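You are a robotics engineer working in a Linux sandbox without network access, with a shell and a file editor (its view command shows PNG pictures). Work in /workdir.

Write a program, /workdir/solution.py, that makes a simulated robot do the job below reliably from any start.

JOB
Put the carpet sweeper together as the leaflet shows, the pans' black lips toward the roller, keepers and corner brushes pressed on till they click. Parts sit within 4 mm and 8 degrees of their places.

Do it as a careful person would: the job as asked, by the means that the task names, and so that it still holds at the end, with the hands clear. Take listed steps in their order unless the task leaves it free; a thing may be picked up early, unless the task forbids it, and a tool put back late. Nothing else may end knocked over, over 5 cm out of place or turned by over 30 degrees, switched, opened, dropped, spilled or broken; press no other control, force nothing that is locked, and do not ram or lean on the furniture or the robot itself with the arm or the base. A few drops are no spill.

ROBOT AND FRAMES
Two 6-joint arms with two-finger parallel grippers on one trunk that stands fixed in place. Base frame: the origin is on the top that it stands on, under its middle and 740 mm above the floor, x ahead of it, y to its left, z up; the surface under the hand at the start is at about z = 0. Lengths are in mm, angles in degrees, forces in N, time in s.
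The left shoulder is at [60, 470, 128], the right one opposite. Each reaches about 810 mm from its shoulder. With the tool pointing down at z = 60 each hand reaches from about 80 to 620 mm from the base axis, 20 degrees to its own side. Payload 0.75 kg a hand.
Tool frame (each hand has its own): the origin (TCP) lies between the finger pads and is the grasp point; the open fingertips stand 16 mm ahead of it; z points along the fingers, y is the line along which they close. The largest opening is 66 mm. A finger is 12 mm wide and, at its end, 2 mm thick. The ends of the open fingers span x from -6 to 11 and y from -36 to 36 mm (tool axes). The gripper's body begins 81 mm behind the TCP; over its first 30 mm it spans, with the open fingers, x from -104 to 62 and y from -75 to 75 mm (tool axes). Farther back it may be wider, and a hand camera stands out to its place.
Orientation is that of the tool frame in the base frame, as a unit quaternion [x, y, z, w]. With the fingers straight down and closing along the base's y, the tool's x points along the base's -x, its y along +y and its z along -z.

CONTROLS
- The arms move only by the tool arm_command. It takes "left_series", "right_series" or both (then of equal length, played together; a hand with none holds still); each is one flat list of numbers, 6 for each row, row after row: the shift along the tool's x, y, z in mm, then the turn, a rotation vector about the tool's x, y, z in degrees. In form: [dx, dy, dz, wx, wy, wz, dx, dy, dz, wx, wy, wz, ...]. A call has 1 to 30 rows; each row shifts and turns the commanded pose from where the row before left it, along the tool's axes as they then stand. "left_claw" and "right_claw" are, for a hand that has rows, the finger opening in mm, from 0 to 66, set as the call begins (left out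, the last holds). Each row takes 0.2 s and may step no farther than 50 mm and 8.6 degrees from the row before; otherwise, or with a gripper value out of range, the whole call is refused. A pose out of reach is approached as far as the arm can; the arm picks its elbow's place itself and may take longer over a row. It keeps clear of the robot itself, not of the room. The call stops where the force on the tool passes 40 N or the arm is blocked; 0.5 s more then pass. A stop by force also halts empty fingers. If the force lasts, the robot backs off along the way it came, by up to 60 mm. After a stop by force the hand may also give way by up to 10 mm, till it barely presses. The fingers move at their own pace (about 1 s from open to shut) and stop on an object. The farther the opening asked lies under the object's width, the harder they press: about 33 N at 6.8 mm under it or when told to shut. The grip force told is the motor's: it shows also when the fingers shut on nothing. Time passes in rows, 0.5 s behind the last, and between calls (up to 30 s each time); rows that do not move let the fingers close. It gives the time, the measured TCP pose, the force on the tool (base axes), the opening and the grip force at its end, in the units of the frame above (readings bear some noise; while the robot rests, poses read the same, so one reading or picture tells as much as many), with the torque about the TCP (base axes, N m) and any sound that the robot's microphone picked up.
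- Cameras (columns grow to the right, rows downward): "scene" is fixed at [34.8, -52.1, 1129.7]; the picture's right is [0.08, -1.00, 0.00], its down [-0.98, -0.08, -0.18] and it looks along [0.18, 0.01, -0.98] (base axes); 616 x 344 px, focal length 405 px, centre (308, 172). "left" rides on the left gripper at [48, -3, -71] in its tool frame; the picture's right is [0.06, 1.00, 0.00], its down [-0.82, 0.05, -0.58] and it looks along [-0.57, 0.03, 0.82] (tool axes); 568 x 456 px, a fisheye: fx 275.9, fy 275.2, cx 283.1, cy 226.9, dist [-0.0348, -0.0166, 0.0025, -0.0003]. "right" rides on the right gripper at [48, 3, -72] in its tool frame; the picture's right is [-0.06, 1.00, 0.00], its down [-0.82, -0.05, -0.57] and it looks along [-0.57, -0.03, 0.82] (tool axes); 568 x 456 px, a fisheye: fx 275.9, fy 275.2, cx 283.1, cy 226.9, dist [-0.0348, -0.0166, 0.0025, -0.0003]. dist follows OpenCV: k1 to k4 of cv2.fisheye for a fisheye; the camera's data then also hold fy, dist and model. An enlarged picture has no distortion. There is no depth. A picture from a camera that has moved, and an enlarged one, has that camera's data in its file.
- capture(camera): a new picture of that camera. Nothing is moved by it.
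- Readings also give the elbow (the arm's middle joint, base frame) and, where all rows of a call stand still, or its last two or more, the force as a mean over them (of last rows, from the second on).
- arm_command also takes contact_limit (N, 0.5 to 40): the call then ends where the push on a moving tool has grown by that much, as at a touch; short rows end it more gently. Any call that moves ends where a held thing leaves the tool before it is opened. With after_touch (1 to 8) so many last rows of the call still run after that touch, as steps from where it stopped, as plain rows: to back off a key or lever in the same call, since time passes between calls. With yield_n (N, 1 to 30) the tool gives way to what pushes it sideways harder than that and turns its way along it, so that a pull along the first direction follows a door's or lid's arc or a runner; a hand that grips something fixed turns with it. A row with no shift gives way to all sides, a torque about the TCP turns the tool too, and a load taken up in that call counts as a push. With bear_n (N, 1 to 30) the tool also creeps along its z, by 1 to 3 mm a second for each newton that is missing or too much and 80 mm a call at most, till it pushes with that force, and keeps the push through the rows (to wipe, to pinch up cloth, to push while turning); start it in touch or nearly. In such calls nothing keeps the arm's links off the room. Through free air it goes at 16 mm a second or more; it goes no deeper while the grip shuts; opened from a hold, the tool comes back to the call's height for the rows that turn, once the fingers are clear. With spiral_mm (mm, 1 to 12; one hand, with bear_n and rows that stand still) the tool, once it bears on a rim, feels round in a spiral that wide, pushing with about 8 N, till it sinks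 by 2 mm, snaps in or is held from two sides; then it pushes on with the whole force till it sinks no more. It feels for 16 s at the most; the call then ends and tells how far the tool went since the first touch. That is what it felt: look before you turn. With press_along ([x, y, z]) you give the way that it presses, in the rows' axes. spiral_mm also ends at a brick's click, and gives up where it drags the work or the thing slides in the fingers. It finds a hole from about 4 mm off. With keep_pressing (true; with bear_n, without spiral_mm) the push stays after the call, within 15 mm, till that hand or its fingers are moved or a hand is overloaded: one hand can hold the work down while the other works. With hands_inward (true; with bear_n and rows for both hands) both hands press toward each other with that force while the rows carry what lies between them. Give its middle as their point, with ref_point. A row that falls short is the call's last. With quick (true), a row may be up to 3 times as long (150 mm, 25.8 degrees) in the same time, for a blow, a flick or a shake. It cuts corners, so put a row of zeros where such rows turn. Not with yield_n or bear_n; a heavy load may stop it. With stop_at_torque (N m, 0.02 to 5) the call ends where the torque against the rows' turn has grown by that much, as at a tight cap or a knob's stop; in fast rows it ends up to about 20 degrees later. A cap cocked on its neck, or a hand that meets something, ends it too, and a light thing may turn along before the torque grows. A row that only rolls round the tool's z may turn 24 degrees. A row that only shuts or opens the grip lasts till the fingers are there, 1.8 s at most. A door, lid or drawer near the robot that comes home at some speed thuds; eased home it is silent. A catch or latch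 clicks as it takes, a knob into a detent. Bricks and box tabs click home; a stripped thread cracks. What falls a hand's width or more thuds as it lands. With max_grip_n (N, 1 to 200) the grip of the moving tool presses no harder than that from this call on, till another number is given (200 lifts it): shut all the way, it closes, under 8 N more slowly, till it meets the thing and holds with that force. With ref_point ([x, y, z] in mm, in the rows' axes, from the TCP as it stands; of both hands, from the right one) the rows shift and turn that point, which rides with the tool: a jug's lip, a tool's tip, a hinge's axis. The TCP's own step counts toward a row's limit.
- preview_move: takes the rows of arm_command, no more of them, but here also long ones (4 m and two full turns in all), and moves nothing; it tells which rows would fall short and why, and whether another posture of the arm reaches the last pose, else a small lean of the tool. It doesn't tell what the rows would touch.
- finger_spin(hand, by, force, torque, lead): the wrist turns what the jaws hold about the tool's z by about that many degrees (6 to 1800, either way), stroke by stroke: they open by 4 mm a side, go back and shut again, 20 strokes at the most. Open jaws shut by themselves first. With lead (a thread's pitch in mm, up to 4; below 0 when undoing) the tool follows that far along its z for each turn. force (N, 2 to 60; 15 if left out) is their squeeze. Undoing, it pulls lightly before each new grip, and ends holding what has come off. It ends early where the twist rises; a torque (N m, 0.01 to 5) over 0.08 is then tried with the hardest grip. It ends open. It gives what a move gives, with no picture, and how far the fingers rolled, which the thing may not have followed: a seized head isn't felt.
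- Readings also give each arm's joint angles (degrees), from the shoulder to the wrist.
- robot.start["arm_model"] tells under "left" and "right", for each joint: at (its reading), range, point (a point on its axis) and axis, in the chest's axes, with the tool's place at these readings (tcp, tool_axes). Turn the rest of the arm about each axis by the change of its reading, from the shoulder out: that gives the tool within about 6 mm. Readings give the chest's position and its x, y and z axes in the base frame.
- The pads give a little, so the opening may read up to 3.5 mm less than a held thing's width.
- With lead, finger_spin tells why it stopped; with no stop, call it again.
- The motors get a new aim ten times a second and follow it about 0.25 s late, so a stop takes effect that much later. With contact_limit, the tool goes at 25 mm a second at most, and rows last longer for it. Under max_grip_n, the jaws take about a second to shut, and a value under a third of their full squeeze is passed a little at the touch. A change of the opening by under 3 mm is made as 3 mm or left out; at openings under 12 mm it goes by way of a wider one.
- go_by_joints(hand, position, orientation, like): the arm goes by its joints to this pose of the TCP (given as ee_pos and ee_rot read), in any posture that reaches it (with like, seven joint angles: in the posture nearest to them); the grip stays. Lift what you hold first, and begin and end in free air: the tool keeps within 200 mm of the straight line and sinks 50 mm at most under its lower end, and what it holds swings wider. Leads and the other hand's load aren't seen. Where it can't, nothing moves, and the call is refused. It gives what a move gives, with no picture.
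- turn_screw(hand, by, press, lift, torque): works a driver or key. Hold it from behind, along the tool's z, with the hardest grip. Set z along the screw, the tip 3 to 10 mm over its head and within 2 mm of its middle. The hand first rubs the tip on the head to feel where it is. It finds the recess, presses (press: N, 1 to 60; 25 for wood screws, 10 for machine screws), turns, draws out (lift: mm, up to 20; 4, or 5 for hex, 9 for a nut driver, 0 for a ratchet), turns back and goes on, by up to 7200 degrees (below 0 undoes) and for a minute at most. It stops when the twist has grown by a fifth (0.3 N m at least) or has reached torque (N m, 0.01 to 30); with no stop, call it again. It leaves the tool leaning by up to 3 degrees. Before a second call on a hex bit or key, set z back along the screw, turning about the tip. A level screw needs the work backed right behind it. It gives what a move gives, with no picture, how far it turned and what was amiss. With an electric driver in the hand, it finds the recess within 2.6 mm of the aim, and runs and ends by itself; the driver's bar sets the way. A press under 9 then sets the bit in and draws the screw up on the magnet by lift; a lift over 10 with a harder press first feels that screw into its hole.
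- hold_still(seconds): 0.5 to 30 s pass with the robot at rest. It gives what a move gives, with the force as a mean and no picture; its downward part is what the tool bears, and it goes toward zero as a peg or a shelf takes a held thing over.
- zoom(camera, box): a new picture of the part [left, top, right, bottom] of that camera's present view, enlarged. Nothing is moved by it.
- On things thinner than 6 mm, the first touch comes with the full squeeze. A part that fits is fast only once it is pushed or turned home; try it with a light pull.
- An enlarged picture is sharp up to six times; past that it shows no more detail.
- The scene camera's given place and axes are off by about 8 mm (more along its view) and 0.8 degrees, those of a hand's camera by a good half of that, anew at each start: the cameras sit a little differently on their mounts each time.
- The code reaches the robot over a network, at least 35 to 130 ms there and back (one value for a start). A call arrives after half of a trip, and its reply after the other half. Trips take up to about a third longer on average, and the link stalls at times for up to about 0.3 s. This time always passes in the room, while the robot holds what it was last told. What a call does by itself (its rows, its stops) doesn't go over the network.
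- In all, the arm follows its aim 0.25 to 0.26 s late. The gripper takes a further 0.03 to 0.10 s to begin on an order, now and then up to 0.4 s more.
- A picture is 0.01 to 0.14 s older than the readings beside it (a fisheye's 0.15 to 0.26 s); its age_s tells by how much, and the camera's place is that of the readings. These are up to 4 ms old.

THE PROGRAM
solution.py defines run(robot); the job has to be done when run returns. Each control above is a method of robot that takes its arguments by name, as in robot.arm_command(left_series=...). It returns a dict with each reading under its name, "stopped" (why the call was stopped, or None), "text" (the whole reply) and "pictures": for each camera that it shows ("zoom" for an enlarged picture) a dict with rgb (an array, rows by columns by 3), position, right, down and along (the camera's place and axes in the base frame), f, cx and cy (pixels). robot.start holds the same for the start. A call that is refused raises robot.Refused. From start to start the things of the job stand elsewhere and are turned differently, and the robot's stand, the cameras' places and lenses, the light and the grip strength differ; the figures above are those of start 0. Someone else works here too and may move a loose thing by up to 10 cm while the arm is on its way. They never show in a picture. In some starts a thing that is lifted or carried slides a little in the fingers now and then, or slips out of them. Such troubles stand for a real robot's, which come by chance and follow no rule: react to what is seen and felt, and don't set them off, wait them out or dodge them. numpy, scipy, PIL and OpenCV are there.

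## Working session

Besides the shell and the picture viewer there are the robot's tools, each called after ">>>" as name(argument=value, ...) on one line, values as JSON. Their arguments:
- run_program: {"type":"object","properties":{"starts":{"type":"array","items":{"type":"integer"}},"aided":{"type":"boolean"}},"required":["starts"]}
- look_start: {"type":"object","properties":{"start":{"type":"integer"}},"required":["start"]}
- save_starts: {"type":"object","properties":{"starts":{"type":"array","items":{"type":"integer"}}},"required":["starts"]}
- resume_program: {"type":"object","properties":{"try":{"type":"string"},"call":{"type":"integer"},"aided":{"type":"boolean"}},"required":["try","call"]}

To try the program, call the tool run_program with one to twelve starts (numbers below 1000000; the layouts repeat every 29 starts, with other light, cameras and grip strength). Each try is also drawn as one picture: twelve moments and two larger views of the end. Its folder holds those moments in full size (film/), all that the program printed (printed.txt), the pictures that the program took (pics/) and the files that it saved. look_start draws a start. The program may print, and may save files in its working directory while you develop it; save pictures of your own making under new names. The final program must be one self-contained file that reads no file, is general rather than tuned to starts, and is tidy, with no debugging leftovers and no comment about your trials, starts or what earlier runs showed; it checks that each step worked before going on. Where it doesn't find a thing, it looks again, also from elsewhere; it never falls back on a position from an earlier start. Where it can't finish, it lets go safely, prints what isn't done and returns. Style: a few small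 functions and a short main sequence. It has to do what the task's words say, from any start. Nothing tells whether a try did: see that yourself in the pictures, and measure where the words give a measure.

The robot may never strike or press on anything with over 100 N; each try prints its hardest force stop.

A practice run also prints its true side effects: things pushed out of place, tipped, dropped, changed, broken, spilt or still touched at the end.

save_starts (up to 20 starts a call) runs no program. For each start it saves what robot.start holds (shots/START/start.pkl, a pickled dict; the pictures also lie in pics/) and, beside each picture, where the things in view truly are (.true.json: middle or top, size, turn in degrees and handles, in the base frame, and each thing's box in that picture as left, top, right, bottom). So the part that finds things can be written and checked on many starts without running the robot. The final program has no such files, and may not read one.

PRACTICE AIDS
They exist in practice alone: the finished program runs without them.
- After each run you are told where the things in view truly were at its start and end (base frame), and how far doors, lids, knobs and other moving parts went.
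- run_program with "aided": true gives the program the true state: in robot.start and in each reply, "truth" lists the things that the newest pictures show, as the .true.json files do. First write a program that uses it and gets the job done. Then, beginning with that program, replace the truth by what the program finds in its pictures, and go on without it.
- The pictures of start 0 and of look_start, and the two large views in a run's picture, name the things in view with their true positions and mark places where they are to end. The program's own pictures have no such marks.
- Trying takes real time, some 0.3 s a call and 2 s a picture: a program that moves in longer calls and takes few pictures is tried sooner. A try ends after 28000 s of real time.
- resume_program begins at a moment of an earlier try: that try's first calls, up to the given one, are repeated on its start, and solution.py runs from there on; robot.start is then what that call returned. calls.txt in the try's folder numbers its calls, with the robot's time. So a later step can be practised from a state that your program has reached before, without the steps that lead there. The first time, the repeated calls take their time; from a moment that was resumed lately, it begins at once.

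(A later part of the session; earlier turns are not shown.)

>>> run_program(starts=[3,28,2,13,17,20,23,9], aided=true)

```text
start 3: the program ran to its end; ended at 1765 s after 1020 calls; force stops 2, the hardest at 54 N; side effects: none; picture: runs/025_start3/film.png
truly, at the start (base frame, mm): carpet sweeper housing middle [328.0, -4.0, 24.0], turned -87.0 degrees; brush roller middle [467.0, 300.0, 29.0], turned -90.0 degrees; sweeper comb middle [403.0, 300.0, 31.0], turned -90.0 degrees; dust pan middle [475.0, -310.0, 30.0], turned -90.0 degrees; sweeper wheel middle [309.0, -214.0, 31.0], turned -90.0 degrees; sweeper wheel middle [309.0, -278.0, 31.0], turned -90.0 degrees; sweeper comb middle [358.0, 300.0, 31.0], turned -90.0 degrees; dust pan middle [388.0, -310.0, 30.0], turned -90.0 degrees; sweeper wheel middle [309.0, -342.0, 31.0], turned -90.0 degrees; sweeper wheel middle [309.0, -406.0, 31.0], turned -90.0 degrees; axle keeper middle [311.0, 140.0, 6.0], turned -86.0 degrees; corner brush middle [137.0, -35.0, 12.0], turned -93.0 degrees; corner brush middle [173.0, -390.0, 12.0], turned -67.0 degrees; axle keeper middle [215.0, 346.0, 15.0], turned 139.0 degrees; corner brush middle [357.0, -514.0, 12.0], turned -20.0 degrees; corner brush middle [132.0, -221.0, 12.0], turned -168.0 degrees
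truly, at the end (base frame, mm): carpet sweeper housing middle [328.0, -2.0, 24.0], turned -87.0 degrees; brush roller middle [328.0, 0.0, 38.0], turned -87.0 degrees; sweeper comb middle [358.0, -1.0, 35.0], turned -87.0 degrees; dust pan middle [257.0, -4.0, 31.0], turned 93.0 degrees; sweeper wheel middle [282.0, -116.0, 36.0], turned -87.0 degrees; sweeper wheel middle [385.0, -111.0, 36.0], turned 93.0 degrees; sweeper comb middle [298.0, -5.0, 35.0], turned 93.0 degrees; dust pan middle [401.0, 2.0, 31.0], turned -87.0 degrees; sweeper wheel middle [257.0, 182.0, 27.0], turned -61.0 degrees; sweeper wheel middle [375.0, 112.0, 36.0], turned 93.0 degrees; axle keeper middle [311.0, 140.0, 6.0], turned -86.0 degrees; corner brush middle [426.0, -109.0, 50.0], turned 170.0 degrees; corner brush middle [231.0, 104.0, 50.0], turned 132.0 degrees; axle keeper middle [210.0, 347.0, 15.0], turned 139.0 degrees; corner brush middle [241.0, -117.0, 50.0], turned -132.0 degrees; corner brush middle [416.0, 113.0, 50.0], turned 91.0 degrees
unfinished [('wheel', 3), ('keeper', 0), ('keeper', 1)]

start 28: the program ran to its end; ended at 1256 s after 692 calls; force stops 0; side effects: none; picture: runs/025_start28/film.png
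truly, at the start (base frame, mm): carpet sweeper housing middle [335.0, 48.0, 24.0], turned -94.0 degrees; brush roller middle [468.0, 350.0, 29.0], turned -90.0 degrees; sweeper comb middle [403.0, 350.0, 31.0], turned -90.0 degrees; dust pan middle [475.0, -260.0, 30.0], turned -90.0 degrees; sweeper wheel middle [309.0, -164.0, 31.0], turned -90.0 degrees; sweeper wheel middle [309.0, -228.0, 31.0], turned -90.0 degrees; sweeper comb middle [358.0, 350.0, 31.0], turned -90.0 degrees; dust pan middle [388.0, -260.0, 30.0], turned -90.0 degrees; sweeper wheel middle [309.0, -292.0, 31.0], turned -90.0 degrees; sweeper wheel middle [309.0, -356.0, 31.0], turned -90.0 degrees; axle keeper middle [170.0, 351.0, 6.0], turned 175.0 degrees; corner brush middle [241.0, -193.0, 16.0], turned -33.0 degrees; corner brush middle [102.0, -135.0, 12.0], turned -127.0 degrees; axle keeper middle [251.0, 350.0, 18.0], turned 0.0 degrees; corner brush middle [343.0, -455.0, 12.0], turned -148.0 degrees; corner brush middle [603.0, -237.0, 12.0], turned 123.0 degrees
truly, at the end (base frame, mm): carpet sweeper housing middle [335.0, 48.0, 24.0], turned -94.0 degrees; brush roller middle [335.0, 46.0, 38.0], turned 86.0 degrees; sweeper comb middle [304.0, 49.0, 35.0], turned 86.0 degrees; dust pan middle [263.0, 51.0, 31.0], turned 86.0 degrees; sweeper wheel middle [275.0, -61.0, 36.0], turned -94.0 degrees; sweeper wheel middle [394.0, 154.0, 36.0], turned -93.0 degrees; sweeper comb middle [365.0, 45.0, 35.0], turned -94.0 degrees; dust pan middle [408.0, 42.0, 31.0], turned -94.0 degrees; sweeper wheel middle [379.0, -68.0, 36.0], turned -94.0 degrees; sweeper wheel middle [290.0, 161.0, 36.0], turned -94.0 degrees; axle keeper middle [170.0, 351.0, 6.0], turned 175.0 degrees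; corner brush middle [435.0, 152.0, 50.0], turned 128.0 degrees; corner brush middle [419.0, -69.0, 50.0], turned -102.0 degrees; axle keeper middle [249.0, 350.0, 18.0], turned 0.0 degrees; corner brush middle [235.0, -57.0, 50.0], turned 179.0 degrees; corner brush middle [250.0, 165.0, 50.0], turned 177.0 degrees
unfinished [('corner brush', 3), ('keeper', 0), ('keeper', 1)]

start 2: the program ran to its end; ended at 3843 s after 2329 calls; force stops 0; side effects: none; picture: runs/025_start2/film.png
truly, at the start (base frame, mm): carpet sweeper housing middle [332.0, 2.0, 24.0], turned -91.0 degrees; brush roller middle [467.0, 300.0, 29.0], turned -90.0 degrees; sweeper comb middle [403.0, 300.0, 31.0], turned -90.0 degrees; dust pan middle [476.0, -341.0, 30.0], turned -91.0 degrees; sweeper wheel middle [309.0, -214.0, 31.0], turned -90.0 degrees; sweeper wheel middle [309.0, -278.0, 31.0], turned -90.0 degrees; sweeper comb middle [358.0, 300.0, 31.0], turned -90.0 degrees; dust pan middle [35.0, -261.0, 26.0], turned 107.0 degrees; sweeper wheel middle [309.0, -342.0, 31.0], turned -90.0 degrees; sweeper wheel middle [309.0, -406.0, 31.0], turned -90.0 degrees; axle keeper middle [207.0, 187.0, 15.0], turned -90.0 degrees; corner brush middle [314.0, -480.0, 12.0], turned -22.0 degrees; corner brush middle [486.0, -68.0, 12.0], turned -156.0 degrees; axle keeper middle [66.0, 299.0, 12.0], turned -7.0 degrees; corner brush middle [156.0, -197.0, 12.0], turned -84.0 degrees; corner brush middle [217.0, -383.0, 16.0], turned 61.0 degrees
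truly, at the end (base frame, mm): carpet sweeper housing middle [407.0, 165.0, 30.0], turned -19.0 degrees; brush roller middle [409.0, 163.0, 44.0], turned 161.0 degrees; sweeper comb middle [398.0, 135.0, 40.0], turned 161.0 degrees; dust pan middle [428.0, 223.0, 78.0], turned 159.0 degrees; sweeper wheel middle [494.0, 79.0, 38.0], turned 161.0 degrees; sweeper wheel middle [286.0, 150.0, 42.0], turned -19.0 degrees; sweeper comb middle [418.0, 192.0, 42.0], turned -19.0 degrees; dust pan middle [431.0, 231.0, 40.0], turned -19.0 degrees; sweeper wheel middle [530.0, 177.0, 42.0], turned -19.0 degrees; sweeper wheel middle [320.0, 249.0, 46.0], turned 161.0 degrees; axle keeper middle [184.0, 271.0, 15.0], turned -85.0 degrees; corner brush middle [542.0, 215.0, 58.0], turned -139.0 degrees; corner brush middle [272.0, 112.0, 55.0], turned 51.0 degrees; axle keeper middle [66.0, 299.0, 12.0], turned -7.0 degrees; corner brush middle [332.0, 287.0, 61.0], turned -30.0 degrees; corner brush middle [482.0, 40.0, 51.0], turned 99.0 degrees
unfinished [('pan', 0), ('pan', 1), ('corner brush', 1), ('keeper', 0), ('keeper', 1)]

start 13: the program ran to its end; ended at 968 s after 585 calls; force stops 0; side effects: none; picture: runs/025_start13/film.png
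truly, at the start (base frame, mm): carpet sweeper housing middle [362.0, -114.0, 24.0], turned -92.0 degrees; brush roller middle [468.0, 200.0, 29.0], turned -90.0 degrees; sweeper comb middle [403.0, 200.0, 31.0], turned -90.0 degrees; dust pan middle [475.0, -410.0, 30.0], turned -90.0 degrees; sweeper wheel middle [309.0, -314.0, 31.0], turned -90.0 degrees; sweeper wheel middle [309.0, -378.0, 31.0], turned -90.0 degrees; sweeper comb middle [358.0, 200.0, 31.0], turned -90.0 degrees; dust pan middle [388.0, -410.0, 30.0], turned -90.0 degrees; sweeper wheel middle [309.0, -442.0, 31.0], turned -90.0 degrees; sweeper wheel middle [309.0, -506.0, 31.0], turned -90.0 degrees; axle keeper middle [118.0, 63.0, 12.0], turned 173.0 degrees; corner brush middle [137.0, -325.0, 12.0], turned 131.0 degrees; corner brush middle [200.0, -61.0, 12.0], turned -177.0 degrees; axle keeper middle [364.0, 49.0, 12.0], turned -90.0 degrees; corner brush middle [173.0, -598.0, 12.0], turned -30.0 degrees; corner brush middle [250.0, -359.0, 16.0], turned 15.0 degrees
truly, at the end (base frame, mm): carpet sweeper housing middle [362.0, -114.0, 24.0], turned -92.0 degrees; brush roller middle [363.0, -112.0, 38.0], turned -92.0 degrees; sweeper comb middle [333.0, -112.0, 35.0], turned 88.0 degrees; dust pan middle [434.0, -118.0, 31.0], turned -92.0 degrees; sweeper wheel middle [307.0, -222.0, 36.0], turned 88.0 degrees; sweeper wheel middle [418.0, -6.0, 36.0], turned 88.0 degrees; sweeper comb middle [392.0, -114.0, 35.0], turned 88.0 degrees; dust pan middle [289.0, -112.0, 31.0], turned 88.0 degrees; sweeper wheel middle [410.0, -228.0, 36.0], turned -92.0 degrees; sweeper wheel middle [313.0, -3.0, 36.0], turned 88.0 degrees; axle keeper middle [365.0, -24.0, 48.0], turned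 88.0 degrees; corner brush middle [458.0, -6.0, 50.0], turned -63.0 degrees; corner brush middle [451.0, -228.0, 50.0], turned -15.0 degrees; axle keeper middle [359.0, -204.0, 48.0], turned -92.0 degrees; corner brush middle [273.0, 0.0, 50.0], turned 163.0 degrees; corner brush middle [266.0, -222.0, 50.0], turned -89.0 degrees
unfinished []

start 17: the program ran to its end; ended at 1274 s after 708 calls; force stops 10, the hardest at 55 N; side effects: none; picture: runs/025_start17/film.png
truly, at the start (base frame, mm): carpet sweeper housing middle [283.0, -75.0, 24.0], turned -91.0 degrees; brush roller middle [414.0, 228.0, 29.0], turned -89.0 degrees; sweeper comb middle [350.0, 227.0, 31.0], turned -89.0 degrees; dust pan middle [425.0, -360.0, 30.0], turned -90.0 degrees; sweeper wheel middle [259.0, -264.0, 31.0], turned -90.0 degrees; sweeper wheel middle [259.0, -328.0, 31.0], turned -90.0 degrees; sweeper comb middle [305.0, 226.0, 31.0], turned -89.0 degrees; dust pan middle [338.0, -360.0, 30.0], turned -90.0 degrees; sweeper wheel middle [259.0, -392.0, 31.0], turned -90.0 degrees; sweeper wheel middle [259.0, -456.0, 31.0], turned -90.0 degrees; axle keeper middle [250.0, 225.0, 18.0], turned 1.0 degrees; corner brush middle [411.0, -246.0, 16.0], turned 145.0 degrees; corner brush middle [550.0, -310.0, 12.0], turned -87.0 degrees; axle keeper middle [166.0, 209.0, 16.0], turned 0.0 degrees; corner brush middle [122.0, -217.0, 12.0], turned 20.0 degrees; corner brush middle [227.0, -531.0, 12.0], turned -119.0 degrees
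truly, at the end (base frame, mm): carpet sweeper housing middle [283.0, -73.0, 24.0], turned -91.0 degrees; brush roller middle [284.0, -71.0, 38.0], turned -91.0 degrees; sweeper comb middle [254.0, -74.0, 35.0], turned -91.0 degrees; dust pan middle [209.0, -72.0, 31.0], turned 89.0 degrees; sweeper wheel middle [259.0, -264.0, 31.0], turned -90.0 degrees; sweeper wheel middle [259.0, -328.0, 31.0], turned -90.0 degrees; sweeper comb middle [313.0, -73.0, 35.0], turned -91.0 degrees; dust pan middle [355.0, -74.0, 31.0], turned -91.0 degrees; sweeper wheel middle [259.0, -392.0, 31.0], turned -90.0 degrees; axle keeper middle [251.0, 225.0, 18.0], turned 1.0 degrees; corner brush middle [378.0, 36.0, 50.0], turned 150.0 degrees; corner brush middle [528.0, -312.0, 12.0], turned -74.0 degrees; axle keeper middle [167.0, 209.0, 16.0], turned 0.0 degrees; corner brush middle [374.0, -186.0, 50.0], turned -72.0 degrees; corner brush middle [189.0, -183.0, 50.0], turned 88.0 degrees; parts tray middle [313.0, -360.0, 18.0], turned -90.0 degrees
unfinished [('corner brush', 2), ('corner brush', 3), ('wheel', 0), ('wheel', 1), ('wheel', 2), ('wheel', 3), ('keeper', 0), ('keeper', 1)]

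start 20: the program ran to its end; ended at 1285 s after 747 calls; force stops 0; side effects: none; picture: runs/025_start20/film.png
truly, at the start (base frame, mm): carpet sweeper housing middle [361.0, -12.0, 24.0], turned -85.0 degrees; brush roller middle [458.0, 284.0, 29.0], turned -93.0 degrees; sweeper comb middle [393.0, 288.0, 31.0], turned -93.0 degrees; dust pan middle [475.0, -310.0, 30.0], turned -90.0 degrees; sweeper wheel middle [309.0, -214.0, 31.0], turned -90.0 degrees; sweeper wheel middle [309.0, -278.0, 31.0], turned -90.0 degrees; sweeper comb middle [348.0, 290.0, 31.0], turned -93.0 degrees; dust pan middle [388.0, -310.0, 30.0], turned -90.0 degrees; sweeper wheel middle [309.0, -342.0, 31.0], turned -90.0 degrees; sweeper wheel middle [309.0, -406.0, 31.0], turned -90.0 degrees; axle keeper middle [293.0, 293.0, 18.0], turned -3.0 degrees; corner brush middle [94.0, -9.0, 12.0], turned 145.0 degrees; corner brush middle [97.0, -184.0, 12.0], turned -179.0 degrees; axle keeper middle [167.0, 221.0, 14.0], turned 118.0 degrees; corner brush middle [224.0, -316.0, 16.0], turned 127.0 degrees; corner brush middle [250.0, -221.0, 16.0], turned -152.0 degrees
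truly, at the end (base frame, mm): carpet sweeper housing middle [361.0, -12.0, 24.0], turned -85.0 degrees; brush roller middle [362.0, -13.0, 38.0], turned -85.0 degrees; sweeper comb middle [392.0, -11.0, 35.0], turned -85.0 degrees; dust pan middle [290.0, -19.0, 31.0], turned 95.0 degrees; sweeper wheel middle [403.0, 104.0, 36.0], turned -85.0 degrees; sweeper wheel middle [300.0, 92.0, 36.0], turned -85.0 degrees; sweeper comb middle [332.0, -16.0, 35.0], turned 95.0 degrees; dust pan middle [434.0, -6.0, 31.0], turned -85.0 degrees; sweeper wheel middle [319.0, -127.0, 36.0], turned 95.0 degrees; sweeper wheel middle [422.0, -120.0, 36.0], turned 95.0 degrees; axle keeper middle [293.0, 293.0, 18.0], turned -3.0 degrees; corner brush middle [444.0, 106.0, 50.0], turned -151.0 degrees; corner brush middle [463.0, -115.0, 50.0], turned -39.0 degrees; axle keeper middle [167.0, 221.0, 14.0], turned 118.0 degrees; corner brush middle [260.0, 90.0, 50.0], turned -16.0 degrees; corner brush middle [279.0, -131.0, 50.0], turned -56.0 degrees
unfinished [('corner brush', 3), ('keeper', 0), ('keeper', 1)]

start 23: the program ran to its end; ended at 1185 s after 660 calls; force stops 0; side effects: none; picture: runs/025_start23/film.png
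truly, at the start (base frame, mm): carpet sweeper housing middle [352.0, 45.0, 24.0], turned -98.0 degrees; brush roller middle [467.0, 350.0, 29.0], turned -90.0 degrees; sweeper comb middle [403.0, 350.0, 31.0], turned -90.0 degrees; dust pan middle [475.0, -260.0, 30.0], turned -90.0 degrees; sweeper wheel middle [309.0, -164.0, 31.0], turned -90.0 degrees; sweeper wheel middle [309.0, -228.0, 31.0], turned -90.0 degrees; sweeper comb middle [358.0, 350.0, 31.0], turned -90.0 degrees; dust pan middle [388.0, -260.0, 30.0], turned -90.0 degrees; sweeper wheel middle [309.0, -292.0, 31.0], turned -90.0 degrees; sweeper wheel middle [309.0, -356.0, 31.0], turned -90.0 degrees; axle keeper middle [303.0, 350.0, 18.0], turned 0.0 degrees; corner brush middle [125.0, -197.0, 12.0], turned -82.0 degrees; corner brush middle [76.0, -73.0, 12.0], turned 10.0 degrees; axle keeper middle [123.0, 214.0, 12.0], turned 28.0 degrees; corner brush middle [240.0, -337.0, 16.0], turned -179.0 degrees; corner brush middle [204.0, -441.0, 12.0], turned -109.0 degrees
truly, at the end (base frame, mm): carpet sweeper housing middle [352.0, 45.0, 24.0], turned -98.0 degrees; brush roller middle [352.0, 45.0, 38.0], turned 82.0 degrees; sweeper comb middle [322.0, 48.0, 35.0], turned -98.0 degrees; dust pan middle [424.0, 35.0, 31.0], turned -98.0 degrees; sweeper wheel middle [388.0, -71.0, 36.0], turned -98.0 degrees; sweeper wheel middle [419.0, 148.0, 36.0], turned -97.0 degrees; sweeper comb middle [382.0, 42.0, 35.0], turned -98.0 degrees; dust pan middle [280.0, 54.0, 31.0], turned 82.0 degrees; sweeper wheel middle [316.0, 163.0, 36.0], turned -98.0 degrees; sweeper wheel middle [285.0, -58.0, 36.0], turned 82.0 degrees; axle keeper middle [301.0, 350.0, 18.0], turned 0.0 degrees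; corner brush middle [428.0, -77.0, 50.0], turned -120.0 degrees; corner brush middle [459.0, 143.0, 50.0], turned 2.0 degrees; axle keeper middle [123.0, 214.0, 12.0], turned 28.0 degrees; corner brush middle [245.0, -52.0, 50.0], turned 97.0 degrees; corner brush middle [276.0, 168.0, 50.0], turned 64.0 degrees
unfinished [('corner brush', 3), ('keeper', 0), ('keeper', 1)]

start 9: the program ran to its end; ended at 1997 s after 1230 calls; force stops 0; side effects: none; picture: runs/025_start9/film.png
truly, at the start (base frame, mm): carpet sweeper housing middle [338.0, -5.0, 24.0], turned -90.0 degrees; brush roller middle [468.0, 300.0, 29.0], turned -90.0 degrees; sweeper comb middle [403.0, 300.0, 31.0], turned -90.0 degrees; dust pan middle [286.0, -511.0, 26.0], turned -169.0 degrees; sweeper wheel middle [309.0, -214.0, 31.0], turned -90.0 degrees; sweeper wheel middle [309.0, -278.0, 31.0], turned -90.0 degrees; sweeper comb middle [358.0, 300.0, 31.0], turned -90.0 degrees; dust pan middle [388.0, -310.0, 30.0], turned -90.0 degrees; sweeper wheel middle [309.0, -342.0, 31.0], turned -90.0 degrees; sweeper wheel middle [309.0, -406.0, 31.0], turned -90.0 degrees; axle keeper middle [223.0, 168.0, 15.0], turned 106.0 degrees; corner brush middle [500.0, -95.0, 12.0], turned 96.0 degrees; corner brush middle [200.0, -164.0, 12.0], turned -5.0 degrees; axle keeper middle [185.0, 326.0, 12.0], turned -14.0 degrees; corner brush middle [136.0, -44.0, 12.0], turned 134.0 degrees; corner brush middle [152.0, -301.0, 12.0], turned -16.0 degrees
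truly, at the end (base frame, mm): carpet sweeper housing middle [339.0, -5.0, 24.0], turned -90.0 degrees; brush roller middle [339.0, -7.0, 38.0], turned -90.0 degrees; sweeper comb middle [309.0, -7.0, 35.0], turned 90.0 degrees; dust pan middle [266.0, -6.0, 31.0], turned 91.0 degrees; sweeper wheel middle [390.0, -117.0, 36.0], turned 90.0 degrees; sweeper wheel middle [391.0, 107.0, 36.0], turned -90.0 degrees; sweeper comb middle [369.0, -4.0, 35.0], turned -90.0 degrees; dust pan middle [410.0, -4.0, 31.0], turned -90.0 degrees; sweeper wheel middle [286.0, -116.0, 36.0], turned 90.0 degrees; sweeper wheel middle [287.0, 106.0, 36.0], turned -90.0 degrees; axle keeper middle [224.0, 169.0, 15.0], turned 106.0 degrees; corner brush middle [246.0, 106.0, 50.0], turned 145.0 degrees; corner brush middle [431.0, -117.0, 50.0], turned 87.0 degrees; axle keeper middle [185.0, 326.0, 12.0], turned -14.0 degrees; corner brush middle [431.0, 105.0, 50.0], turned 152.0 degrees; corner brush middle [246.0, -116.0, 50.0], turned 57.0 degrees
unfinished [('corner brush', 3), ('keeper', 0), ('keeper', 1)]
```

```bash
cd /workdir/runs; for s in 3 28 2 13 17 20 23 9; do echo "== $s"; grep -nE "trying again|GiveUp|Error|setback|^inspect" 025_start$s/out.txt | cut -c1-120 | awk '{c[$0]++; print}' | head -24; done
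```

```text
== 3
109:  setback the roller does not go into its place
110:roller: stopped in row 17 (left hand): the force on the tool passed its limit at 40 N (the readings are from after t
114:roller: the roller is not where it was; trying again
137:roller: stopped in row 6 (left hand): the force on the tool passed its limit at 54 N (the readings are from after th
141:roller: the roller is not where it was; trying again
194:roller: the roller does not lie well in its place; trying again
550:  setback stopped in row 17 (left hand): the held thing left the tool; the commanded pose is now the measured one
551:wheel: stopped in row 17 (left hand): the held thing left the tool; the commanded pose is now the measured one; tryi
560:wheel: the wheel is not where it was; trying again
570:wheel: the wheel has been moved; trying again
579:wheel: the wheel is not where it was; trying again
589:wheel: the wheel is not where it was; trying again
599:    raise GiveUp(f"a {kind.name} was not found")
600:lib.GiveUp: a wheel was not found
== 28
325:inspect 529
403:    raise GiveUp(f"a {kind.name} was not found")
404:lib.GiveUp: a corner brush was not found
== 2
53:roller: the roller does not lie well in its place; trying again
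118:pan: the pan has been moved; trying again
376:inspect 631
425:  setback stopped in row 27 (left hand): the held thing left the tool; the commanded pose is now the measured one
426:corner brush: stopped in row 27 (left hand): the held thing left the tool; the commanded pose is now the measured on
439:corner brush: out of reach; trying again
442:corner brush: out of reach; trying again
447:corner brush: the corner brush has been moved; trying again
484:inspect 834
536:  setback stopped in row 30 (left hand): the held thing left the tool; the commanded pose is now the measured one
537:corner brush: stopped in row 30 (left hand): the held thing left the tool; the commanded pose is now the measured on
554:corner brush: the housing does not show where it was; trying again
576:corner brush: the housing does not show where it was; trying again
589:corner brush: the housing does not show where it was; trying again
622:corner brush: the corner brush does not click; trying again
655:corner brush: the corner brush does not lie well in its place; trying again
681:inspect 1269
812:  setback the pan does not go into its place
817:pan: the pan does not go into its place; trying again
890:  setback the pan does not go into its place
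894:pan: the pan does not go into its place; trying again
967:  setback the pan does not go into its place
971:pan: the pan does not go into its place; trying again
1044:  setback the pan does not go into its place
== 13
298:inspect 487
380:inspect 578
== 17
102:pan: the pan has been moved; trying again
263:corner brush: the corner brush is not in its place; trying again
305:  setback stopped in row 3 (right hand): the force on the tool passed its limit at 47 N (the readings are from after
311:corner brush: stopped in row 3 (right hand): the force on the tool passed its limit at 47 N (the readings are from a
320:  setback stopped in row 5 (right hand): the force on the tool passed its limit at 46 N (the readings are from after
326:corner brush: stopped in row 5 (right hand): the force on the tool passed its limit at 46 N (the readings are from a
331:corner brush: stopped in row 6 (right hand): the force on the tool passed its limit at 52 N (the readings are from a
336:corner brush: stopped in row 5 (right hand): the force on the tool passed its limit at 55 N (the readings are from a
348:  setback stopped in row 3 (right hand): the force on the tool passed its limit at 40 N (the readings are from after
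354:corner brush: stopped in row 3 (right hand): the force on the tool passed its limit at 40 N (the readings are from a
359:corner brush: stopped in row 4 (right hand): the force on the tool passed its limit at 50 N (the readings are from a
364:corner brush: stopped in row 4 (right hand): the force on the tool passed its limit at 50 N (the readings are from a
384:  setback stopped in row 3 (right hand): the force on the tool passed its limit at 40 N (the readings are from after
390:corner brush: stopped in row 3 (right hand): the force on the tool passed its limit at 40 N (the readings are from a
402:  setback stopped in row 4 (right hand): the force on the tool passed its limit at 40 N (the readings are from after
408:corner brush: stopped in row 4 (right hand): the force on the tool passed its limit at 40 N (the readings are from a
426:  setback stopped in row 3 (right hand): the force on the tool passed its limit at 49 N (the readings are from after
432:corner brush: stopped in row 3 (right hand): the force on the tool passed its limit at 49 N (the readings are from a
441:    raise GiveUp(f"a {kind.name} would not go into its place")
442:lib.GiveUp: a corner brush would not go into its place
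== 20
300:inspect 483
353:corner brush: the corner brush does not click; trying again
377:corner brush: the corner brush does not click; trying again
401:corner brush: the corner brush does not click; trying again
425:corner brush: the corner brush does not click; trying again
435:    raise GiveUp(f"a {kind.name} was not found")
436:lib.GiveUp: a corner brush was not found
== 23
337:inspect 495
411:    raise GiveUp(f"a {kind.name} was not found")
412:lib.GiveUp: a corner brush was not found
== 9
116:comb: the comb does not lie well in its place; trying again
207:  setback the comb does not go into its place
212:comb: the comb does not go into its place; trying again
243:pan: the pan has been moved; trying again
615:inspect 954
671:corner brush: the corner brush does not click; trying again
698:corner brush: the corner brush does not click; trying again
722:corner brush: the corner brush does not click; trying again
746:corner brush: the corner brush does not click; trying again
756:    raise GiveUp(f"a {kind.name} was not found")
757:lib.GiveUp: a corner brush was not found
```

```bash
cd /workdir/runs; sed -n 325,375p 025_start28/out.txt | cut -c1-150; echo; sed -n 300,380p 025_start20/out.txt | cut -c1-150; cat ../dev/fits.py
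```

```text
inspect 529
  housing 0.89 [ 1.  -0.9 -0.2  0.1  0.5 -0. ]
  housing 0.9 [-0.3  0.1 -0.7  0.1 -0.2  0. ]
  part 0.93 0.66 [-0.2  0.2  0.1 -0.1  0.   0.4]
  left roller 0 [ 1.1 -1.9 -0.5 -0.   0.1 -0.4]
  part 0.97 0.88 [-0.1 -1.4  0.1  0.7 -0.8 -0.1]
  left comb 0 [-0.1 -1.6 -0.9 -0.1 -0.7 -0.1]
  part 0.88 0.53 [ 0.1  2.2  1.   0.   0.2 -0. ]
  left comb 1 [-0.3 -2.1 -1.   0.  -0.2 -0.1]
  part 0.94 0.88 [-0.2 -0.2  0.2  0.   0.  -0.1]
  left pan 0 [-0.2 -1.1  0.6  0.   0.1  0.2]
  part 0.97 0.87 [ 0.1  0.2 -0.   0.  -0.2  0. ]
  left pan 1 [-1.2  1.4  0.3 -0.  -0.3 -0.1]
  part 0.94 0.81 [-1.3  0.7  0.5 -0.2 -0.1 -0. ]
  left corner brush 1 [ 0.4  0.2 -0.7  0.3  1.1  0. ]
  part 0.0 0.0 [0. 0. 0. 0. 0. 0.]
  part 0.0 0.0 [0. 0. 0. 0. 0. 0.]
  part 0.82 0.81 [ 0.   0.1 -1.3 -0.9 -0.5 -0. ]
  left corner brush 0 [-0.1 -0.1  0.3 -0.7 -0.6  0.4]
  part 0.93 0.83 [ 0.8 -0.5  0.5  0.4  0.3  0. ]
  left corner brush 2 [-0.  -0.5 -0.3  0.6  0.6 -0. ]
  part 0.65 0.75 [-0.3 -0.4  0.7 -0.4  0.   0.1]
  left wheel 0 [ 0.1 -1.6 -0.6  0.7 -0.1 -0.2]
  part 0.0 0.0 [0. 0. 0. 0. 0. 0.]
  part 0.0 0.0 [0. 0. 0. 0. 0. 0.]
  part 0.65 0.71 [ 0.1 -0.1 -0.4 -0.2  0.   0.4]
  left wheel 2 [-0.6 -1.6  0.  -1.1 -0.2  0.4]
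  part 0.77 0.75 [0.3 0.3 1.3 0.4 0.  0.4]
  left wheel 1 [-0.1 -0.9  0.3  0.1 -0.4  0.7]
corner brush 3 533
  housing 0.88 [-0.1  0.6  0.2  0.1  0.1 -0. ]
 spot corner brush 0.73 [242.0, 163.0, 49.0]
 spot wheel 0.01 [500.0, -571.0, 21.0]
 spot wheel 0.51 [283.0, 159.0, 36.0]
 spot keeper 0.72 [243.0, 348.0, 16.0]
 spot keeper 0.66 [166.0, 348.0, 6.0]
  housing 0.89 [-0.6 -0.4  0.2  0.  -0.1  0.2]
  housing 0.84 [ 0.7  0.1 -0.2 -0.1  0.1 -0.2]
  part 0.65 0.0 [-0.9 -0.4 -0.3 -0.2  0.5 -0. ]
  part 0.73 0.0 [ 0.4 -4.  -7.3 -0.9 -0.1  0. ]
  part 0.61 0.7 [-0.5 -0.6 -0.2  0.8  0.  -0.5]
  left wheel 3 [ 0.1 -1.1 -0.3 -0.4 -0.  -0.3]
corner brush 3 572
  housing 0.87 [-0.   0.5 -0.   0.1  0.   0.1]
 spot corner brush 0.67 [242.0, 163.0, 51.0]
 spot keeper 0.86 [243.0, 348.0, 15.0]
 spot keeper 0.68 [165.0, 349.0, 7.0]
  housing 0.87 [-0.5 -0.3 -0.   0.1 -0.1  0.1]
  housing 0.84 [ 1.7 -0.6  0.4 -0.2  0.  -0.3]
  part 0.59 0.0 [ 1.3 -0.1 -1.  -0.1  0.6 -0. ]
  part 0.75 0.0 [ 3.9 -5.  -9.1  2.  -2.7 -0.1]

inspect 483
  housing 0.79 [ 2.7 -1.   0.7 -0.2 -0.8  0.1]
  housing 0.88 [-2.7  1.6 -0.2  0.1  0.3  0. ]
  part 0.91 0.74 [-1.   0.4 -2.   0.4 -0.  -0.7]
  left roller 0 [ 0.3 -1.  -1.2 -0.1  0.3 -0.3]
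  part 0.94 0.8 [ 0.1  1.2 -0.6 -0.5  1.1 -0. ]
  left comb 0 [ 0.3 -2.1 -1.3  0.2 -0.5 -0. ]
  part 0.76 0.55 [-0.  -1.9 -0.8  1.4 -0.1  0. ]
  left comb 1 [ 0.2 -2.1 -1.1  0.2  0.1  0. ]
  part 0.85 0.81 [-0.2 -0.3  0.2  0.4 -0.3 -0.1]
  left pan 0 [-0.5 -0.3  0.3  0.1  0.  -0.4]
  part 0.92 0.81 [ 0.2  0.2  0.4 -0.4 -0.8  0. ]
  left pan 1 [-0.8  1.   0.4 -0.2 -0.6 -0. ]
  part 0.0 0.0 [0. 0. 0. 0. 0. 0.]
  part 0.0 0.0 [0. 0. 0. 0. 0. 0.]
  part 0.91 0.82 [-0.2 -0.2 -0.1 -0.3 -0.8 -0. ]
  left corner brush 0 [-0.1 -0.4 -0.8  0.1  0.4 -0.2]
  part 0.83 0.77 [-0.9 -1.2  0.7  0.6 -0.1  0. ]
  left corner brush 2 [ 0.2 -0.2 -0.1 -0.1  1.2  0.1]
  part 0.92 0.85 [ 0.5 -1.   0.7  1.2  0.1 -0. ]
  left corner brush 1 [ 0.8 -0.2 -1.1 -0.3  0.   0.3]
  part 0.7 0.71 [ 0.5  0.2 -0.3  0.4  0.  -0.7]
  left wheel 3 [ 0.2 -1.2  0.5  1.1 -0.3 -0.1]
  part 0.67 0.58 [-0.2 -0.9 -0.5  0.6 -0.   0.2]
  left wheel 2 [-0.4  0.8  0.3 -1.5  0.5  0.5]
  part 0.73 0.72 [ 0.3 -0.3  2.1  1.4  0.  -0.6]
  left wheel 1 [-0.8  1.3  1.6  1.3  1.1 -0.5]
  part 0.64 0.64 [ 0.4  0.7 -0.2  0.4  0.  -0.2]
  left wheel 0 [-0.6 -2.  -1.1 -0.8  0.  -0.8]
corner brush 3 489
  housing 0.95 [ 0.9 -0.1  0.5  0.2  0.4 -0.1]
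 spot corner brush 0.62 [266.0, 89.0, 50.0]
 spot keeper 0.84 [302.0, 292.0, 16.0]
 spot keeper 0.76 [175.0, 222.0, 15.0]
  housing 0.94 [-0.3  0.3 -0.9 -0.1 -0.2  0.1]
  housing 0.88 [-0.3  0.3 -0.3  0.1 -0.   0. ]
  part 0.86 0.75 [ 0.2  0.2 -0.5  1.1 -1.2 -0. ]
  left corner brush 3 [ 0.  -0.4  0.5 -2.1  0.7 -4.1]
corner brush 3 528
  tips [-0.  -0.5  1.4  0.1] [-1.8, 3.8, 8.3] [ 0. -0. -1.]
  push 18 [ 0.1  0.2 -0.1  0. ] [-1.3, 1.2, 15.8]
  push 18 [-0.   0.1  0.   0.2] [-0.3, 1.9, 1.8]
  touch [-0.1, 0.2, 6.2]
  tips [ 0.6 -0.4  1.5  0.1] [-0.1, 0.2, 6.2] [ 0. -0. -1.]
  push 24 [ 0.1  0.3 -0.1  0. ] [1.7, -3.7, 18.5]
  push 24 [-0.1  0.1 -0.2 -0.1] [1.6, -1.7, 3.6]
  tips [ 0.5  0.7  1.4 -0.2] [0.0, 1.6, 5.4] [ 0. -0. -1.]
  push 30 [ 0.1  0.4 -0.  -0. ] [3.1, -2.8, 24.5]
  push 30 [-0.   0.2  0.   0. ] [2.0, -4.7, 4.1]
  housing 0.83 [ 0.8 -0.3  0.  -0.1 -0.4  0. ]
  housing 0.83 [-1.1 -0.3  0.8 -0.   0.2 -0.1]
  part 0.0 0.0 [0. 0. 0. 0. 0. 0.]
  part 0.0 0.0 [0. 0. 0. 0. 0. 0.]
corner brush: the corner brush does not click; trying again
corner brush 3 556
  housing 0.94 [ 0.8  0.3 -0.   0.1  0.3 -0.1]
 spot corner brush 0.71 [265.0, 89.0, 50.0]
 spot keeper 0.83 [303.0, 293.0, 15.0]
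 spot keeper 0.73 [175.0, 222.0, 15.0]
  housing 0.92 [-0.5  0.  -0.7 -0.  -0.1  0.1]
  housing 0.89 [-0.1  0.4  0.   0.1  0.  -0. ]
  part 0.85 0.75 [ 1.  -0.2  0.6  2.7 -2.3 -0. ]
  left corner brush 3 [ 0.4 -1.3  1.4 -1.8  2.7 -4.3]
corner brush 3 595
  tips [ 0.5 -0.7  0.3  0.1] [-0.5, 1.0, 5.6] [ 0. -0. -1.]
  push 18 [ 0.1  0.2 -0.  -0. ] [-0.1, -0.8, 13.8]
  push 18 [-0.   0.1 -0.  -0. ] [0.5, -1.8, 2.9]
  tips [-0.4  0.8  0.4 -0.2] [-0.3, 0.7, 2.0] [ 0. -0. -1.]
  push 24 [ 0.2  0.3 -0.1  0. ] [0.8, -1.9, 21.8]
  push 24 [-0.1  0.2 -0.1  0. ] [0.7, -1.1, 1.7]
  tips [ 0.6 -0.6  0.4 -0.2] [-0.6, 2.7, 5.4] [ 0. -0. -1.]
  push 30 [ 0.3  0.3 -0.1  0. ] [2.0, -3.2, 27.6]
  push 30 [-0.1  0.1  0.   0. ] [1.2, -0.3, 3.9]
  housing 0.85 [ 0.7 -0.1 -0.1 -0.1 -0.5  0.1]
  housing 0.88 [-1.2 -0.4  0.6  0.1  0.3 -0. ]
  part 0.0 0.0 [0. 0. 0. 0. 0. 0.]
  part 0.0 0.0 [0. 0. 0. 0. 0. 0.]
corner brush: the corner brush does not click; trying again
corner brush 3 620
  housing 0.95 [ 1.  -0.   0.9  0.1  0.5 -0.2]
 spot corner brush 0.66 [267.0, 89.0, 49.0]
# usage: fits.py RUN n1 n2 ... [-s scale] [-c cols] : overlays of the fits made right after those call numbers (a:b for a range)
import lib,sys,glob
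from lib import *
from viz import *
def shape_of(n): return getattr(lib,n) if n=='HOUSING' else getattr(lib,n).shape if n else None
def view_of(run,L,rec):
    vid,pose,tool,op,cast=rec; v=getview(lib,run,vid,L); v.pose=pose; return v
if __name__=='__main__':
    a=sys.argv[1:]; s=1.;c=3;crop=300
    for k in('-s','-c','-h'):
        if k in a:
            i=a.index(k); val=float(a[i+1]); del a[i:i+2]
            if k=='-s': s=val
            elif k=='-h': crop=int(val)
            else: c=int(val)
    run=glob.glob('/workdir/runs/'+a[0].replace('_','_start') if '_' in a[0] else '/workdir/runs/'+a[0]+'*')[0]; L=pickle.load(open(run+'/log.pkl','rb')); ims=[];lab=[]
    ns=[n for x in a[1:] for n in(range(int(x.split(':')[0]),int(x.split(':')[1])+1) if ':' in x else [int(x)])]
    for n in ns:
        fs=[f for f in L['fits'] if f['n']==n and f['shape']]
        if not fs:
            for vid in [v for v in L['views'] if int(v.split('_')[0])==n]: ims.append(canvas(getview(lib,run,vid,L),s)[:int(crop*s)]); lab.append(vid)
            continue
        v=view_of(run,L,fs[-1]['views'][-1]); fs=fs[-3:]
        ims.append(overlay(lib,v,[(shape_of(f['shape']),f['pose']) for f in sorted(fs,key=lambda f:f['shape']=='HOUSING')],s,[(shape_of(f['shape']),f['pose'],1) for f in fs[-2:]])[:int(crop*s)]); lab.append(f"{n} "+' '.join(f"{f['shape'][:3]} {f['share']:.2f}" for f in fs))
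    mont(ims,c,'/workdir/out/a.png',1,lab)
```

```bash
cd /workdir/runs; sed -n '40,56p;108,119p' 025_start2/out.txt | cut -c1-150; echo ...; sed -n '392,450p' 025_start2/out.txt | cut -c1-150
```

```text
  housing 0.94 [-0.1 -0.2  0.8 -0.   0.   0. ]
  hover [ 0.  -0.3 11.5  0.4 -0.1  0. ]
  down [-1.  -1.6  2.4  0.4  0.1 -0. ] [2.9, -4.3, 0.1]
  held 0.68 [ 0.1  0.   0.2 -0.  -0.  -0.1] 39.6
  housing 0.95 [ 0.   0.   0.2  0.   0.  -0. ]
  seat [-0.5  0.   2.2  0.4  0.  -0.2]
  housing 0.85 [-0.3  0.6 -0.3 -0.  -0.1  0. ]
  part 0.86 0.66 [ 0.4 -1.2  0.3 -0.3 -0.  -0.4]
  left roller 0 [ 0.5  0.5  2.9 -0.1  0.1 -0.6]
  housing 0.82 [ 0.4 -0.4 -0.3 -0.1  0.4 -0. ]
  housing 0.87 [-0.5  0.  -0.5  0.  -0.3 -0. ]
  part 0.78 0.71 [-0.4  0.9  1.   1.7 -0.   0.5]
  left roller 0 [ 0.9 -0.   4.7 -1.6 -0.  -0. ]
roller: the roller does not lie well in its place; trying again
roller 0 115
 plan right 4 cost 0.6 0.7 0.0 to [330.   1.  37.   0.  -0.  -1.]
  part 0.79 0.61 [ 0.5  0.7  0.3  0.1 -0.   1.1]
  held 0.99 [-0.  -0.2 -0.   0.1  0.2 -0.2] 3.8
  housing 0.97 [ 0.3  0.1  0.3 -0.1 -0.1  0.2]
  seat [ 0.  -0.5 -1.3 -0.7 -0.1  0.1]
  housing 0.92 [ 0.3 -0.1 -0.4  0.1 -0.  -0.1]
  part 0.99 0.82 [-0.4  0.4 -1.2  0.7  0.3 -0.1]
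  left comb 1 [ 0.1  0.2 -2.1 -0.1 -0.1  0.1]
pan 0 195
 plan right 18 cost 0.7 1.1 0.0 to [404.   0.  30.  -0.  -0.  -1.]
  part 0.99 0.92 [ 0.9  1.5 -3.9  0.1 -0.1  0.3]
  part 0.09 -0.14 [-0.9  0.1 -0.3  0.  -0.  -0.5]
pan: the pan has been moved; trying again
pan 0 203
...
  left corner brush 1 [ 0.3  0.1 -0.7  0.5  1.2  0.2]
  part 0.0 0.0 [0. 0. 0. 0. 0. 0.]
  part 0.0 0.0 [0. 0. 0. 0. 0. 0.]
  part 0.8 0.78 [ 0.2 -0.4  2.7  0.5  1.2 -0. ]
  left corner brush 0 [-0.7  0.6  0.3  0.2 -0.7  0.2]
  part 0.0 0.0 [0. 0. 0. 0. 0. 0.]
  part 0.0 0.0 [0. 0. 0. 0. 0. 0.]
  part 0.58 0.76 [-0.5 -0.2 -0.3  0.   0.   0.2]
  left wheel 0 [-0.6 -0.9 -0.4 -0.1  0.3  0.4]
  part 0.56 0.72 [ 0.1  0.2 -1.1  0.7  0.  -0.3]
  left wheel 2 [ 0.4 -1.  -0.3 -0.9 -0.  -0.4]
  part 0.74 0.75 [-0.1 -0.2  1.6  0.8 -0.   0.5]
  left wheel 1 [-0.2 -0.7  0.4  0.1  0.4  0.8]
corner brush 3 635
  housing 0.79 [-0.1  0.3  0.2 -0.  -0.   0.1]
 spot corner brush 0.58 [238.0, 113.0, 40.0]
 spot wheel 0.1 [203.0, -34.0, 29.0]
 spot wheel 0.51 [280.0, 111.0, 34.0]
 spot keeper 0.78 [63.0, 294.0, 15.0]
 spot keeper 0.77 [204.0, 185.0, 14.0]
  housing 0.9 [-0.5 -0.2  0.3  0.   0.  -0. ]
  housing 0.95 [ 1.1 -0.9 -0.5 -0.1 -0.1 -0.1]
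  part 0.76 0.73 [ 1.1  0.5  0.1  1.5 -0.5 -0. ]
  left corner brush 3 [-1.1  0.7 -8.8  0.9  3.2  0.9]
  part 0.61 0.77 [ 1.  -0.7  1.5  0.6 -0.  -0.7]
  left wheel 3 [-0.1 -1.5 -0.3 -0.5  0.2 -0.4]
corner brush 3 674
 plan left 22 cost 4.1 2.6 0.0 to [240. 113.  49.  -0.  -0.  -1.]
  part 0.88 0.77 [ 1.9  3.2  2.2  0.1 -0.1  0. ]
  part 0.84 0.77 [-1.3 -1.7  4.4  0.  -0.1 -0. ]
  part 0.91 0.72 [-0.4 -0.9  1.5  0.1  0.1 -0. ]
  grip 20.6 33.1 [-0.5 -0.1 -0.2  0.2  0.   0.1]
  HEARD pop
  setback stopped in row 27 (left hand): the held thing left the tool; the commanded pose is now the measured one
corner brush: stopped in row 27 (left hand): the held thing left the tool; the commanded pose is now the measured one; trying again
corner brush 3 690
  housing 0.3 [-3.2  7.1 -1.5 -0.2 -0.1  1.9]
  housing 0.69 [-21.1  10.   -0.7   0.    0.1   5.2]
 spot corner brush 0.53 [202.0, 122.0, 51.0]
 spot keeper 0.81 [63.0, 294.0, 15.0]
 spot keeper 0.73 [204.0, 185.0, 14.0]
  housing 0.9 [ 0.1 -0.5  1.1  0.  -0.1  0. ]
  housing 0.91 [ 0.4 -0.7 -0.1 -0.1  0.1  0. ]
  part 0.72 0.67 [-0.4  0.6 -0.7  0.9 -2.3  0. ]
  left corner brush 3 [-7.5  9.3  2.4 64.2 66.9  1.6]
corner brush 3 731
 plan left 10 cost 5.3 4.1 0.0 to [210. 113.  49.  -0.  -0.   4.]
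corner brush: out of reach; trying again
corner brush 3 735
 plan left 23 cost 5.3 4.1 0.0 to [210. 113.  49.  -0.  -0.   4.]
corner brush: out of reach; trying again
corner brush 3 737
 plan right 10 cost 6.8 4.2 0.0 to [210. 113.  49.  -0.  -0.   4.]
  part 0.51 0.73 [ 1.3  1.5 -5.9  0.  -1.1  0. ]
  part 0.42 0.72 [0.1 0.3 0.9 0.  0.  0. ]
corner brush: the corner brush has been moved; trying again
corner brush 3 747
  housing 0.73 [-0.6  0.7 -1.2 -0.   0.  -0. ]
 spot corner brush 0.71 [203.0, 122.0, 51.0]
```

```bash
cd /workdir/runs; sed -n '3,30p;95,142p' 025_start3/out.txt | cut -c1-130; echo ...; sed -n '535,600p' 025_start3/out.txt | cut -c1-130
```

```text
  housing 0.94 [-0.5 -0.4  0.   0.1  0.   0. ]
 spot roller 0.84 [468.0, 300.0, 25.0]
 spot comb 0.72 [403.0, 300.0, 29.0]
 spot comb 0.81 [359.0, 299.0, 31.0]
 spot pan 0.63 [393.0, -312.0, 30.0]
 spot pan 0.73 [479.0, -312.0, 30.0]
 spot corner brush 0.63 [136.0, -224.0, 15.0]
 spot corner brush 0.66 [359.0, -518.0, 14.0]
 spot corner brush 0.56 [141.0, -41.0, 15.0]
 spot corner brush 0.71 [175.0, -394.0, 14.0]
 spot wheel 0.51 [311.0, -281.0, 30.0]
 spot wheel 0.57 [312.0, -346.0, 30.0]
 spot wheel 0.05 [452.0, -613.0, 29.0]
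 spot wheel 0.64 [311.0, -216.0, 30.0]
 spot wheel 0.59 [311.0, -409.0, 30.0]
 spot keeper 0.83 [217.0, 345.0, 15.0]
 spot keeper 0.68 [314.0, 140.0, 6.0]
roller 0 73
 plan left 5 cost 0.5 0.8 0.0 to [330.  -6.  38.   0.   0.   3.]
  part 0.88 0.67 [ 2.2 -1.3  0.1 -0.1 -0.  -0.9]
  part 0.78 0.57 [ 0.7  0.5 -1.9 -0.  -0.   0.5]
  part 0.72 0.62 [ 1.  -0.   0.4  0.1 -0.   0.5]
  grip 39.6 26.9 [ 0.1  0.1 -0.1 -0.2 -0.2 -0.1]
  held 0.47 [ 0.   0.4 -0.1  0.1 -0.  -0.2] 38.3
  held 0.62 [-0.2  2.1 -3.9 -6.2  0.   1.2] 38.3
  housing 0.92 [ 1.1  0.1 -0.   0.  -0.  -0. ]
  held 0.44 [-0.   0.3  0.2  0.1 -0.   0.1] 37.0
  held 0.4 [ 0.  -1.3 -0.6  6.7 -0.   0.2] 37.0
  held 0.48 [ 0.1  0.9 -0.  -0.1  0.  -0.1] 38.6
  held 0.54 [-0.1  2.2 -5.3 13.5  0.  -0.5] 38.6
  housing 0.91 [ 0.2  0.1 -0.  -0.  -0.  -0. ]
  seat [ 0.9 -1.5  7.6 17.5 -5.3 -0.3]
  held 0.46 [ 0.  -0.1 -0.   0.5 -0.  -0.1] 38.3
  held 0.4 [-0.3  9.  -4.  15.3 -0.   2. ] 38.3
  housing 0.85 [-0.3  0.2 -0.   0.1  0.   0. ]
  hover [ 0.6 -2.9 17.3 -0.7 -0.5  0.2]
  touch [-1.0, 0.5, 6.7]
  down [ 1.  -3.6 17.2 -0.6 -0.4  0.2] [-1.0, 0.5, 6.7]
  held 0.45 [-0.   0.6 -0.   0.2  0.   0. ] 38.9
  held 0.36 [-0.1  3.  -2.5 13.2 -0.   0.7] 38.9
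  housing 0.87 [ 0.1  0.1  0.2 -0.  -0.  -0. ]
  seat [ 2.2 -5.1 17.5 -0.5 -0.3  0.3]
  setback the roller does not go into its place
roller: stopped in row 17 (left hand): the force on the tool passed its limit at 40 N (the readings are from after the stop); the 
roller 0 195
 plan right 4 cost 0.6 0.7 0.0 to [332.  -4.  38.   0.  -0.   3.]
  part 0.43 -0.17 [ 1.9  1.5  0.2 -0.  -0.  -0. ]
roller: the roller is not where it was; trying again
roller 0 198
  housing 0.94 [-1.7  1.2 -2.1  0.1  0.1  0. ]
 spot roller 0.73 [466.0, 351.0, 25.0]
 spot comb 0.79 [360.0, 299.0, 31.0]
 spot comb 0.82 [405.0, 298.0, 28.0]
 spot pan 0.63 [392.0, -313.0, 30.0]
 spot pan 0.79 [479.0, -312.0, 30.0]
 spot corner brush 0.6 [135.0, -223.0, 14.0]
 spot corner brush 0.55 [141.0, -41.0, 14.0]
 spot corner brush 0.63 [360.0, -518.0, 15.0]
 spot corner brush 0.7 [176.0, -394.0, 14.0]
 spot wheel 0.5 [312.0, -280.0, 30.0]
 spot wheel 0.56 [312.0, -345.0, 30.0]
 spot wheel 0.03 [464.0, -627.0, 24.0]
 spot wheel 0.6 [311.0, -216.0, 31.0]
 spot wheel 0.58 [312.0, -408.0, 30.0]
 spot keeper 0.85 [218.0, 345.0, 16.0]
 spot keeper 0.55 [313.0, 140.0, 10.0]
roller 0 234
 plan left 16 cost 0.4 0.7 0.0 to [330.  -3.  36.   0.   0.   3.]
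  part 0.84 0.37 [ 3.  -0.8 -0.2 -0.  -0.  -1.6]
  part 0.58 0.43 [-0.6  1.9 -0.1 -0.   0.   0.9]
roller: stopped in row 6 (left hand): the force on the tool passed its limit at 54 N (the readings are from after the stop); the c
roller 0 244
 plan left 4 cost 0.8 0.6 0.0 to [330.  -3.  36.   0.   0.   3.]
  part 0.44 0.33 [-7.2  2.2  0.1 -0.1  0.   2.6]
roller: the roller is not where it was; trying again
roller 0 246
...
 plan right 0 cost 0.3 0.4 4.6 to [109.  34.  25.   0.   0. -30.]
  part 0.64 0.74 [ 0.4  1.3 -0.  -0.2  0.   0.4]
  part 0.7 0.78 [ 0.1  0.1  0.1 -0.1 -0.   0.1]
  part 0.71 0.75 [ 0.   0.3  0.3 -0.2  0.   0.1]
  grip 14.2 26.9 [ 0.5  0.  -0.3 -0.4 -0.   0. ]
  held 0.77 [ 0.1  0.1  0.3 -0.3  0.  -0. ] 14.2
  down [ 0.1  1.6  0.2  0.1 -0.1  0.1] [0.1, -3.9, 4.5]
  part 0.71 0.93 [ 0.1 -0.2 -0.2 -0.1  0.   0.1]
wheel 3 845
 plan left 0 cost 0.3 0.3 0.0 to [273. 105.  38.   0.   0.   3.]
  part 0.79 0.92 [ 0.2 -1.4  0.1 -0.1  0.  -0. ]
  part 0.83 0.94 [-0.3 -0.5 -1.5  0.   0.  -0.3]
  part 0.78 0.93 [0.3 0.5 1.1 0.1 0.  0.1]
  grip 14.2 27.4 [-0.3 -0.  -0.4  0.  -0.   0. ]
  HEARD thud
  setback stopped in row 17 (left hand): the held thing left the tool; the commanded pose is now the measured one
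wheel: stopped in row 17 (left hand): the held thing left the tool; the commanded pose is now the measured one; trying again
wheel 3 861
  housing 0.94 [ 0.1 -0.7 -0.3 -0.1 -0.1  0. ]
 spot wheel 0.36 [260.0, 178.0, 22.0]
 spot keeper 0.87 [212.0, 346.0, 15.0]
 spot keeper 0.64 [314.0, 141.0, 7.0]
wheel 3 896
 plan left 4 cost 4.1 5.4 4.6 to [137. -13.  25.   0.   0.  60.]
  part 0.39 0.63 [ 0.5  2.7 -0.5 -0.  -0.  -0.1]
wheel: the wheel is not where it was; trying again
wheel 3 899
  housing 0.93 [ 0.2 -0.3 -0.1 -0.1 -0.1 -0. ]
 spot wheel 0.5 [259.0, 179.0, 22.0]
 spot keeper 0.87 [212.0, 346.0, 15.0]
 spot keeper 0.54 [313.0, 139.0, 9.0]
wheel 3 936
 plan left 15 cost 4.5 5.4 4.6 to [124.  20.  25.   0.   0.  90.]
  part 0.53 0.67 [ 2.2  2.3 -2.8 -0.2  0.  -0.6]
  part 0.39 0.71 [-0.1 -2.3  0.6 -0.1  0.  -0.1]
wheel: the wheel has been moved; trying again
wheel 3 944
  housing 0.95 [ 0.2  0.3 -0.3 -0.  -0.  -0. ]
 spot wheel 0.44 [259.0, 179.0, 23.0]
 spot keeper 0.82 [212.0, 346.0, 15.0]
 spot keeper 0.65 [313.0, 140.0, 7.0]
wheel 3 979
 plan left 3 cost 3.5 6.8 4.6 to [125.   3.  25.   0.   0.  90.]
  part 0.47 0.68 [ 0.   1.2  1.2 -0.1  0.   0.5]
wheel: the wheel is not where it was; trying again
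wheel 3 982
  housing 0.85 [-0.  -0.3  0.5  0.1  0.1  0.1]
 spot wheel 0.04 [544.0, -634.0, 22.0]
 spot wheel 0.5 [260.0, 180.0, 23.0]
 spot keeper 0.88 [212.0, 345.0, 15.0]
 spot keeper 0.63 [313.0, 141.0, 8.0]
wheel 3 1017
 plan left 14 cost 3.5 6.8 4.6 to [122.  -2.  25.   0.   0. 150.]
  part 0.5 0.74 [-0.6  0.7 -1.  -0.2 -0.  -0.2]
wheel: the wheel is not where it was; trying again
wheel 3 1020
Traceback (most recent call last):
  File "solution.py", line 9, in run
    assemble(bench); bench.use(None)
    ~~~~~~~~^^^^^^^
  File "/workdir/dev/lib.py", line 1478, in assemble
    fill_seat(bench, kind, seat)
    ~~~~~~~~~^^^^^^^^^^^^^^^^^^^
  File "/workdir/dev/lib.py", line 1460, in fill_seat
    raise GiveUp(f"a {kind.name} was not found")
lib.GiveUp: a wheel was not found
```

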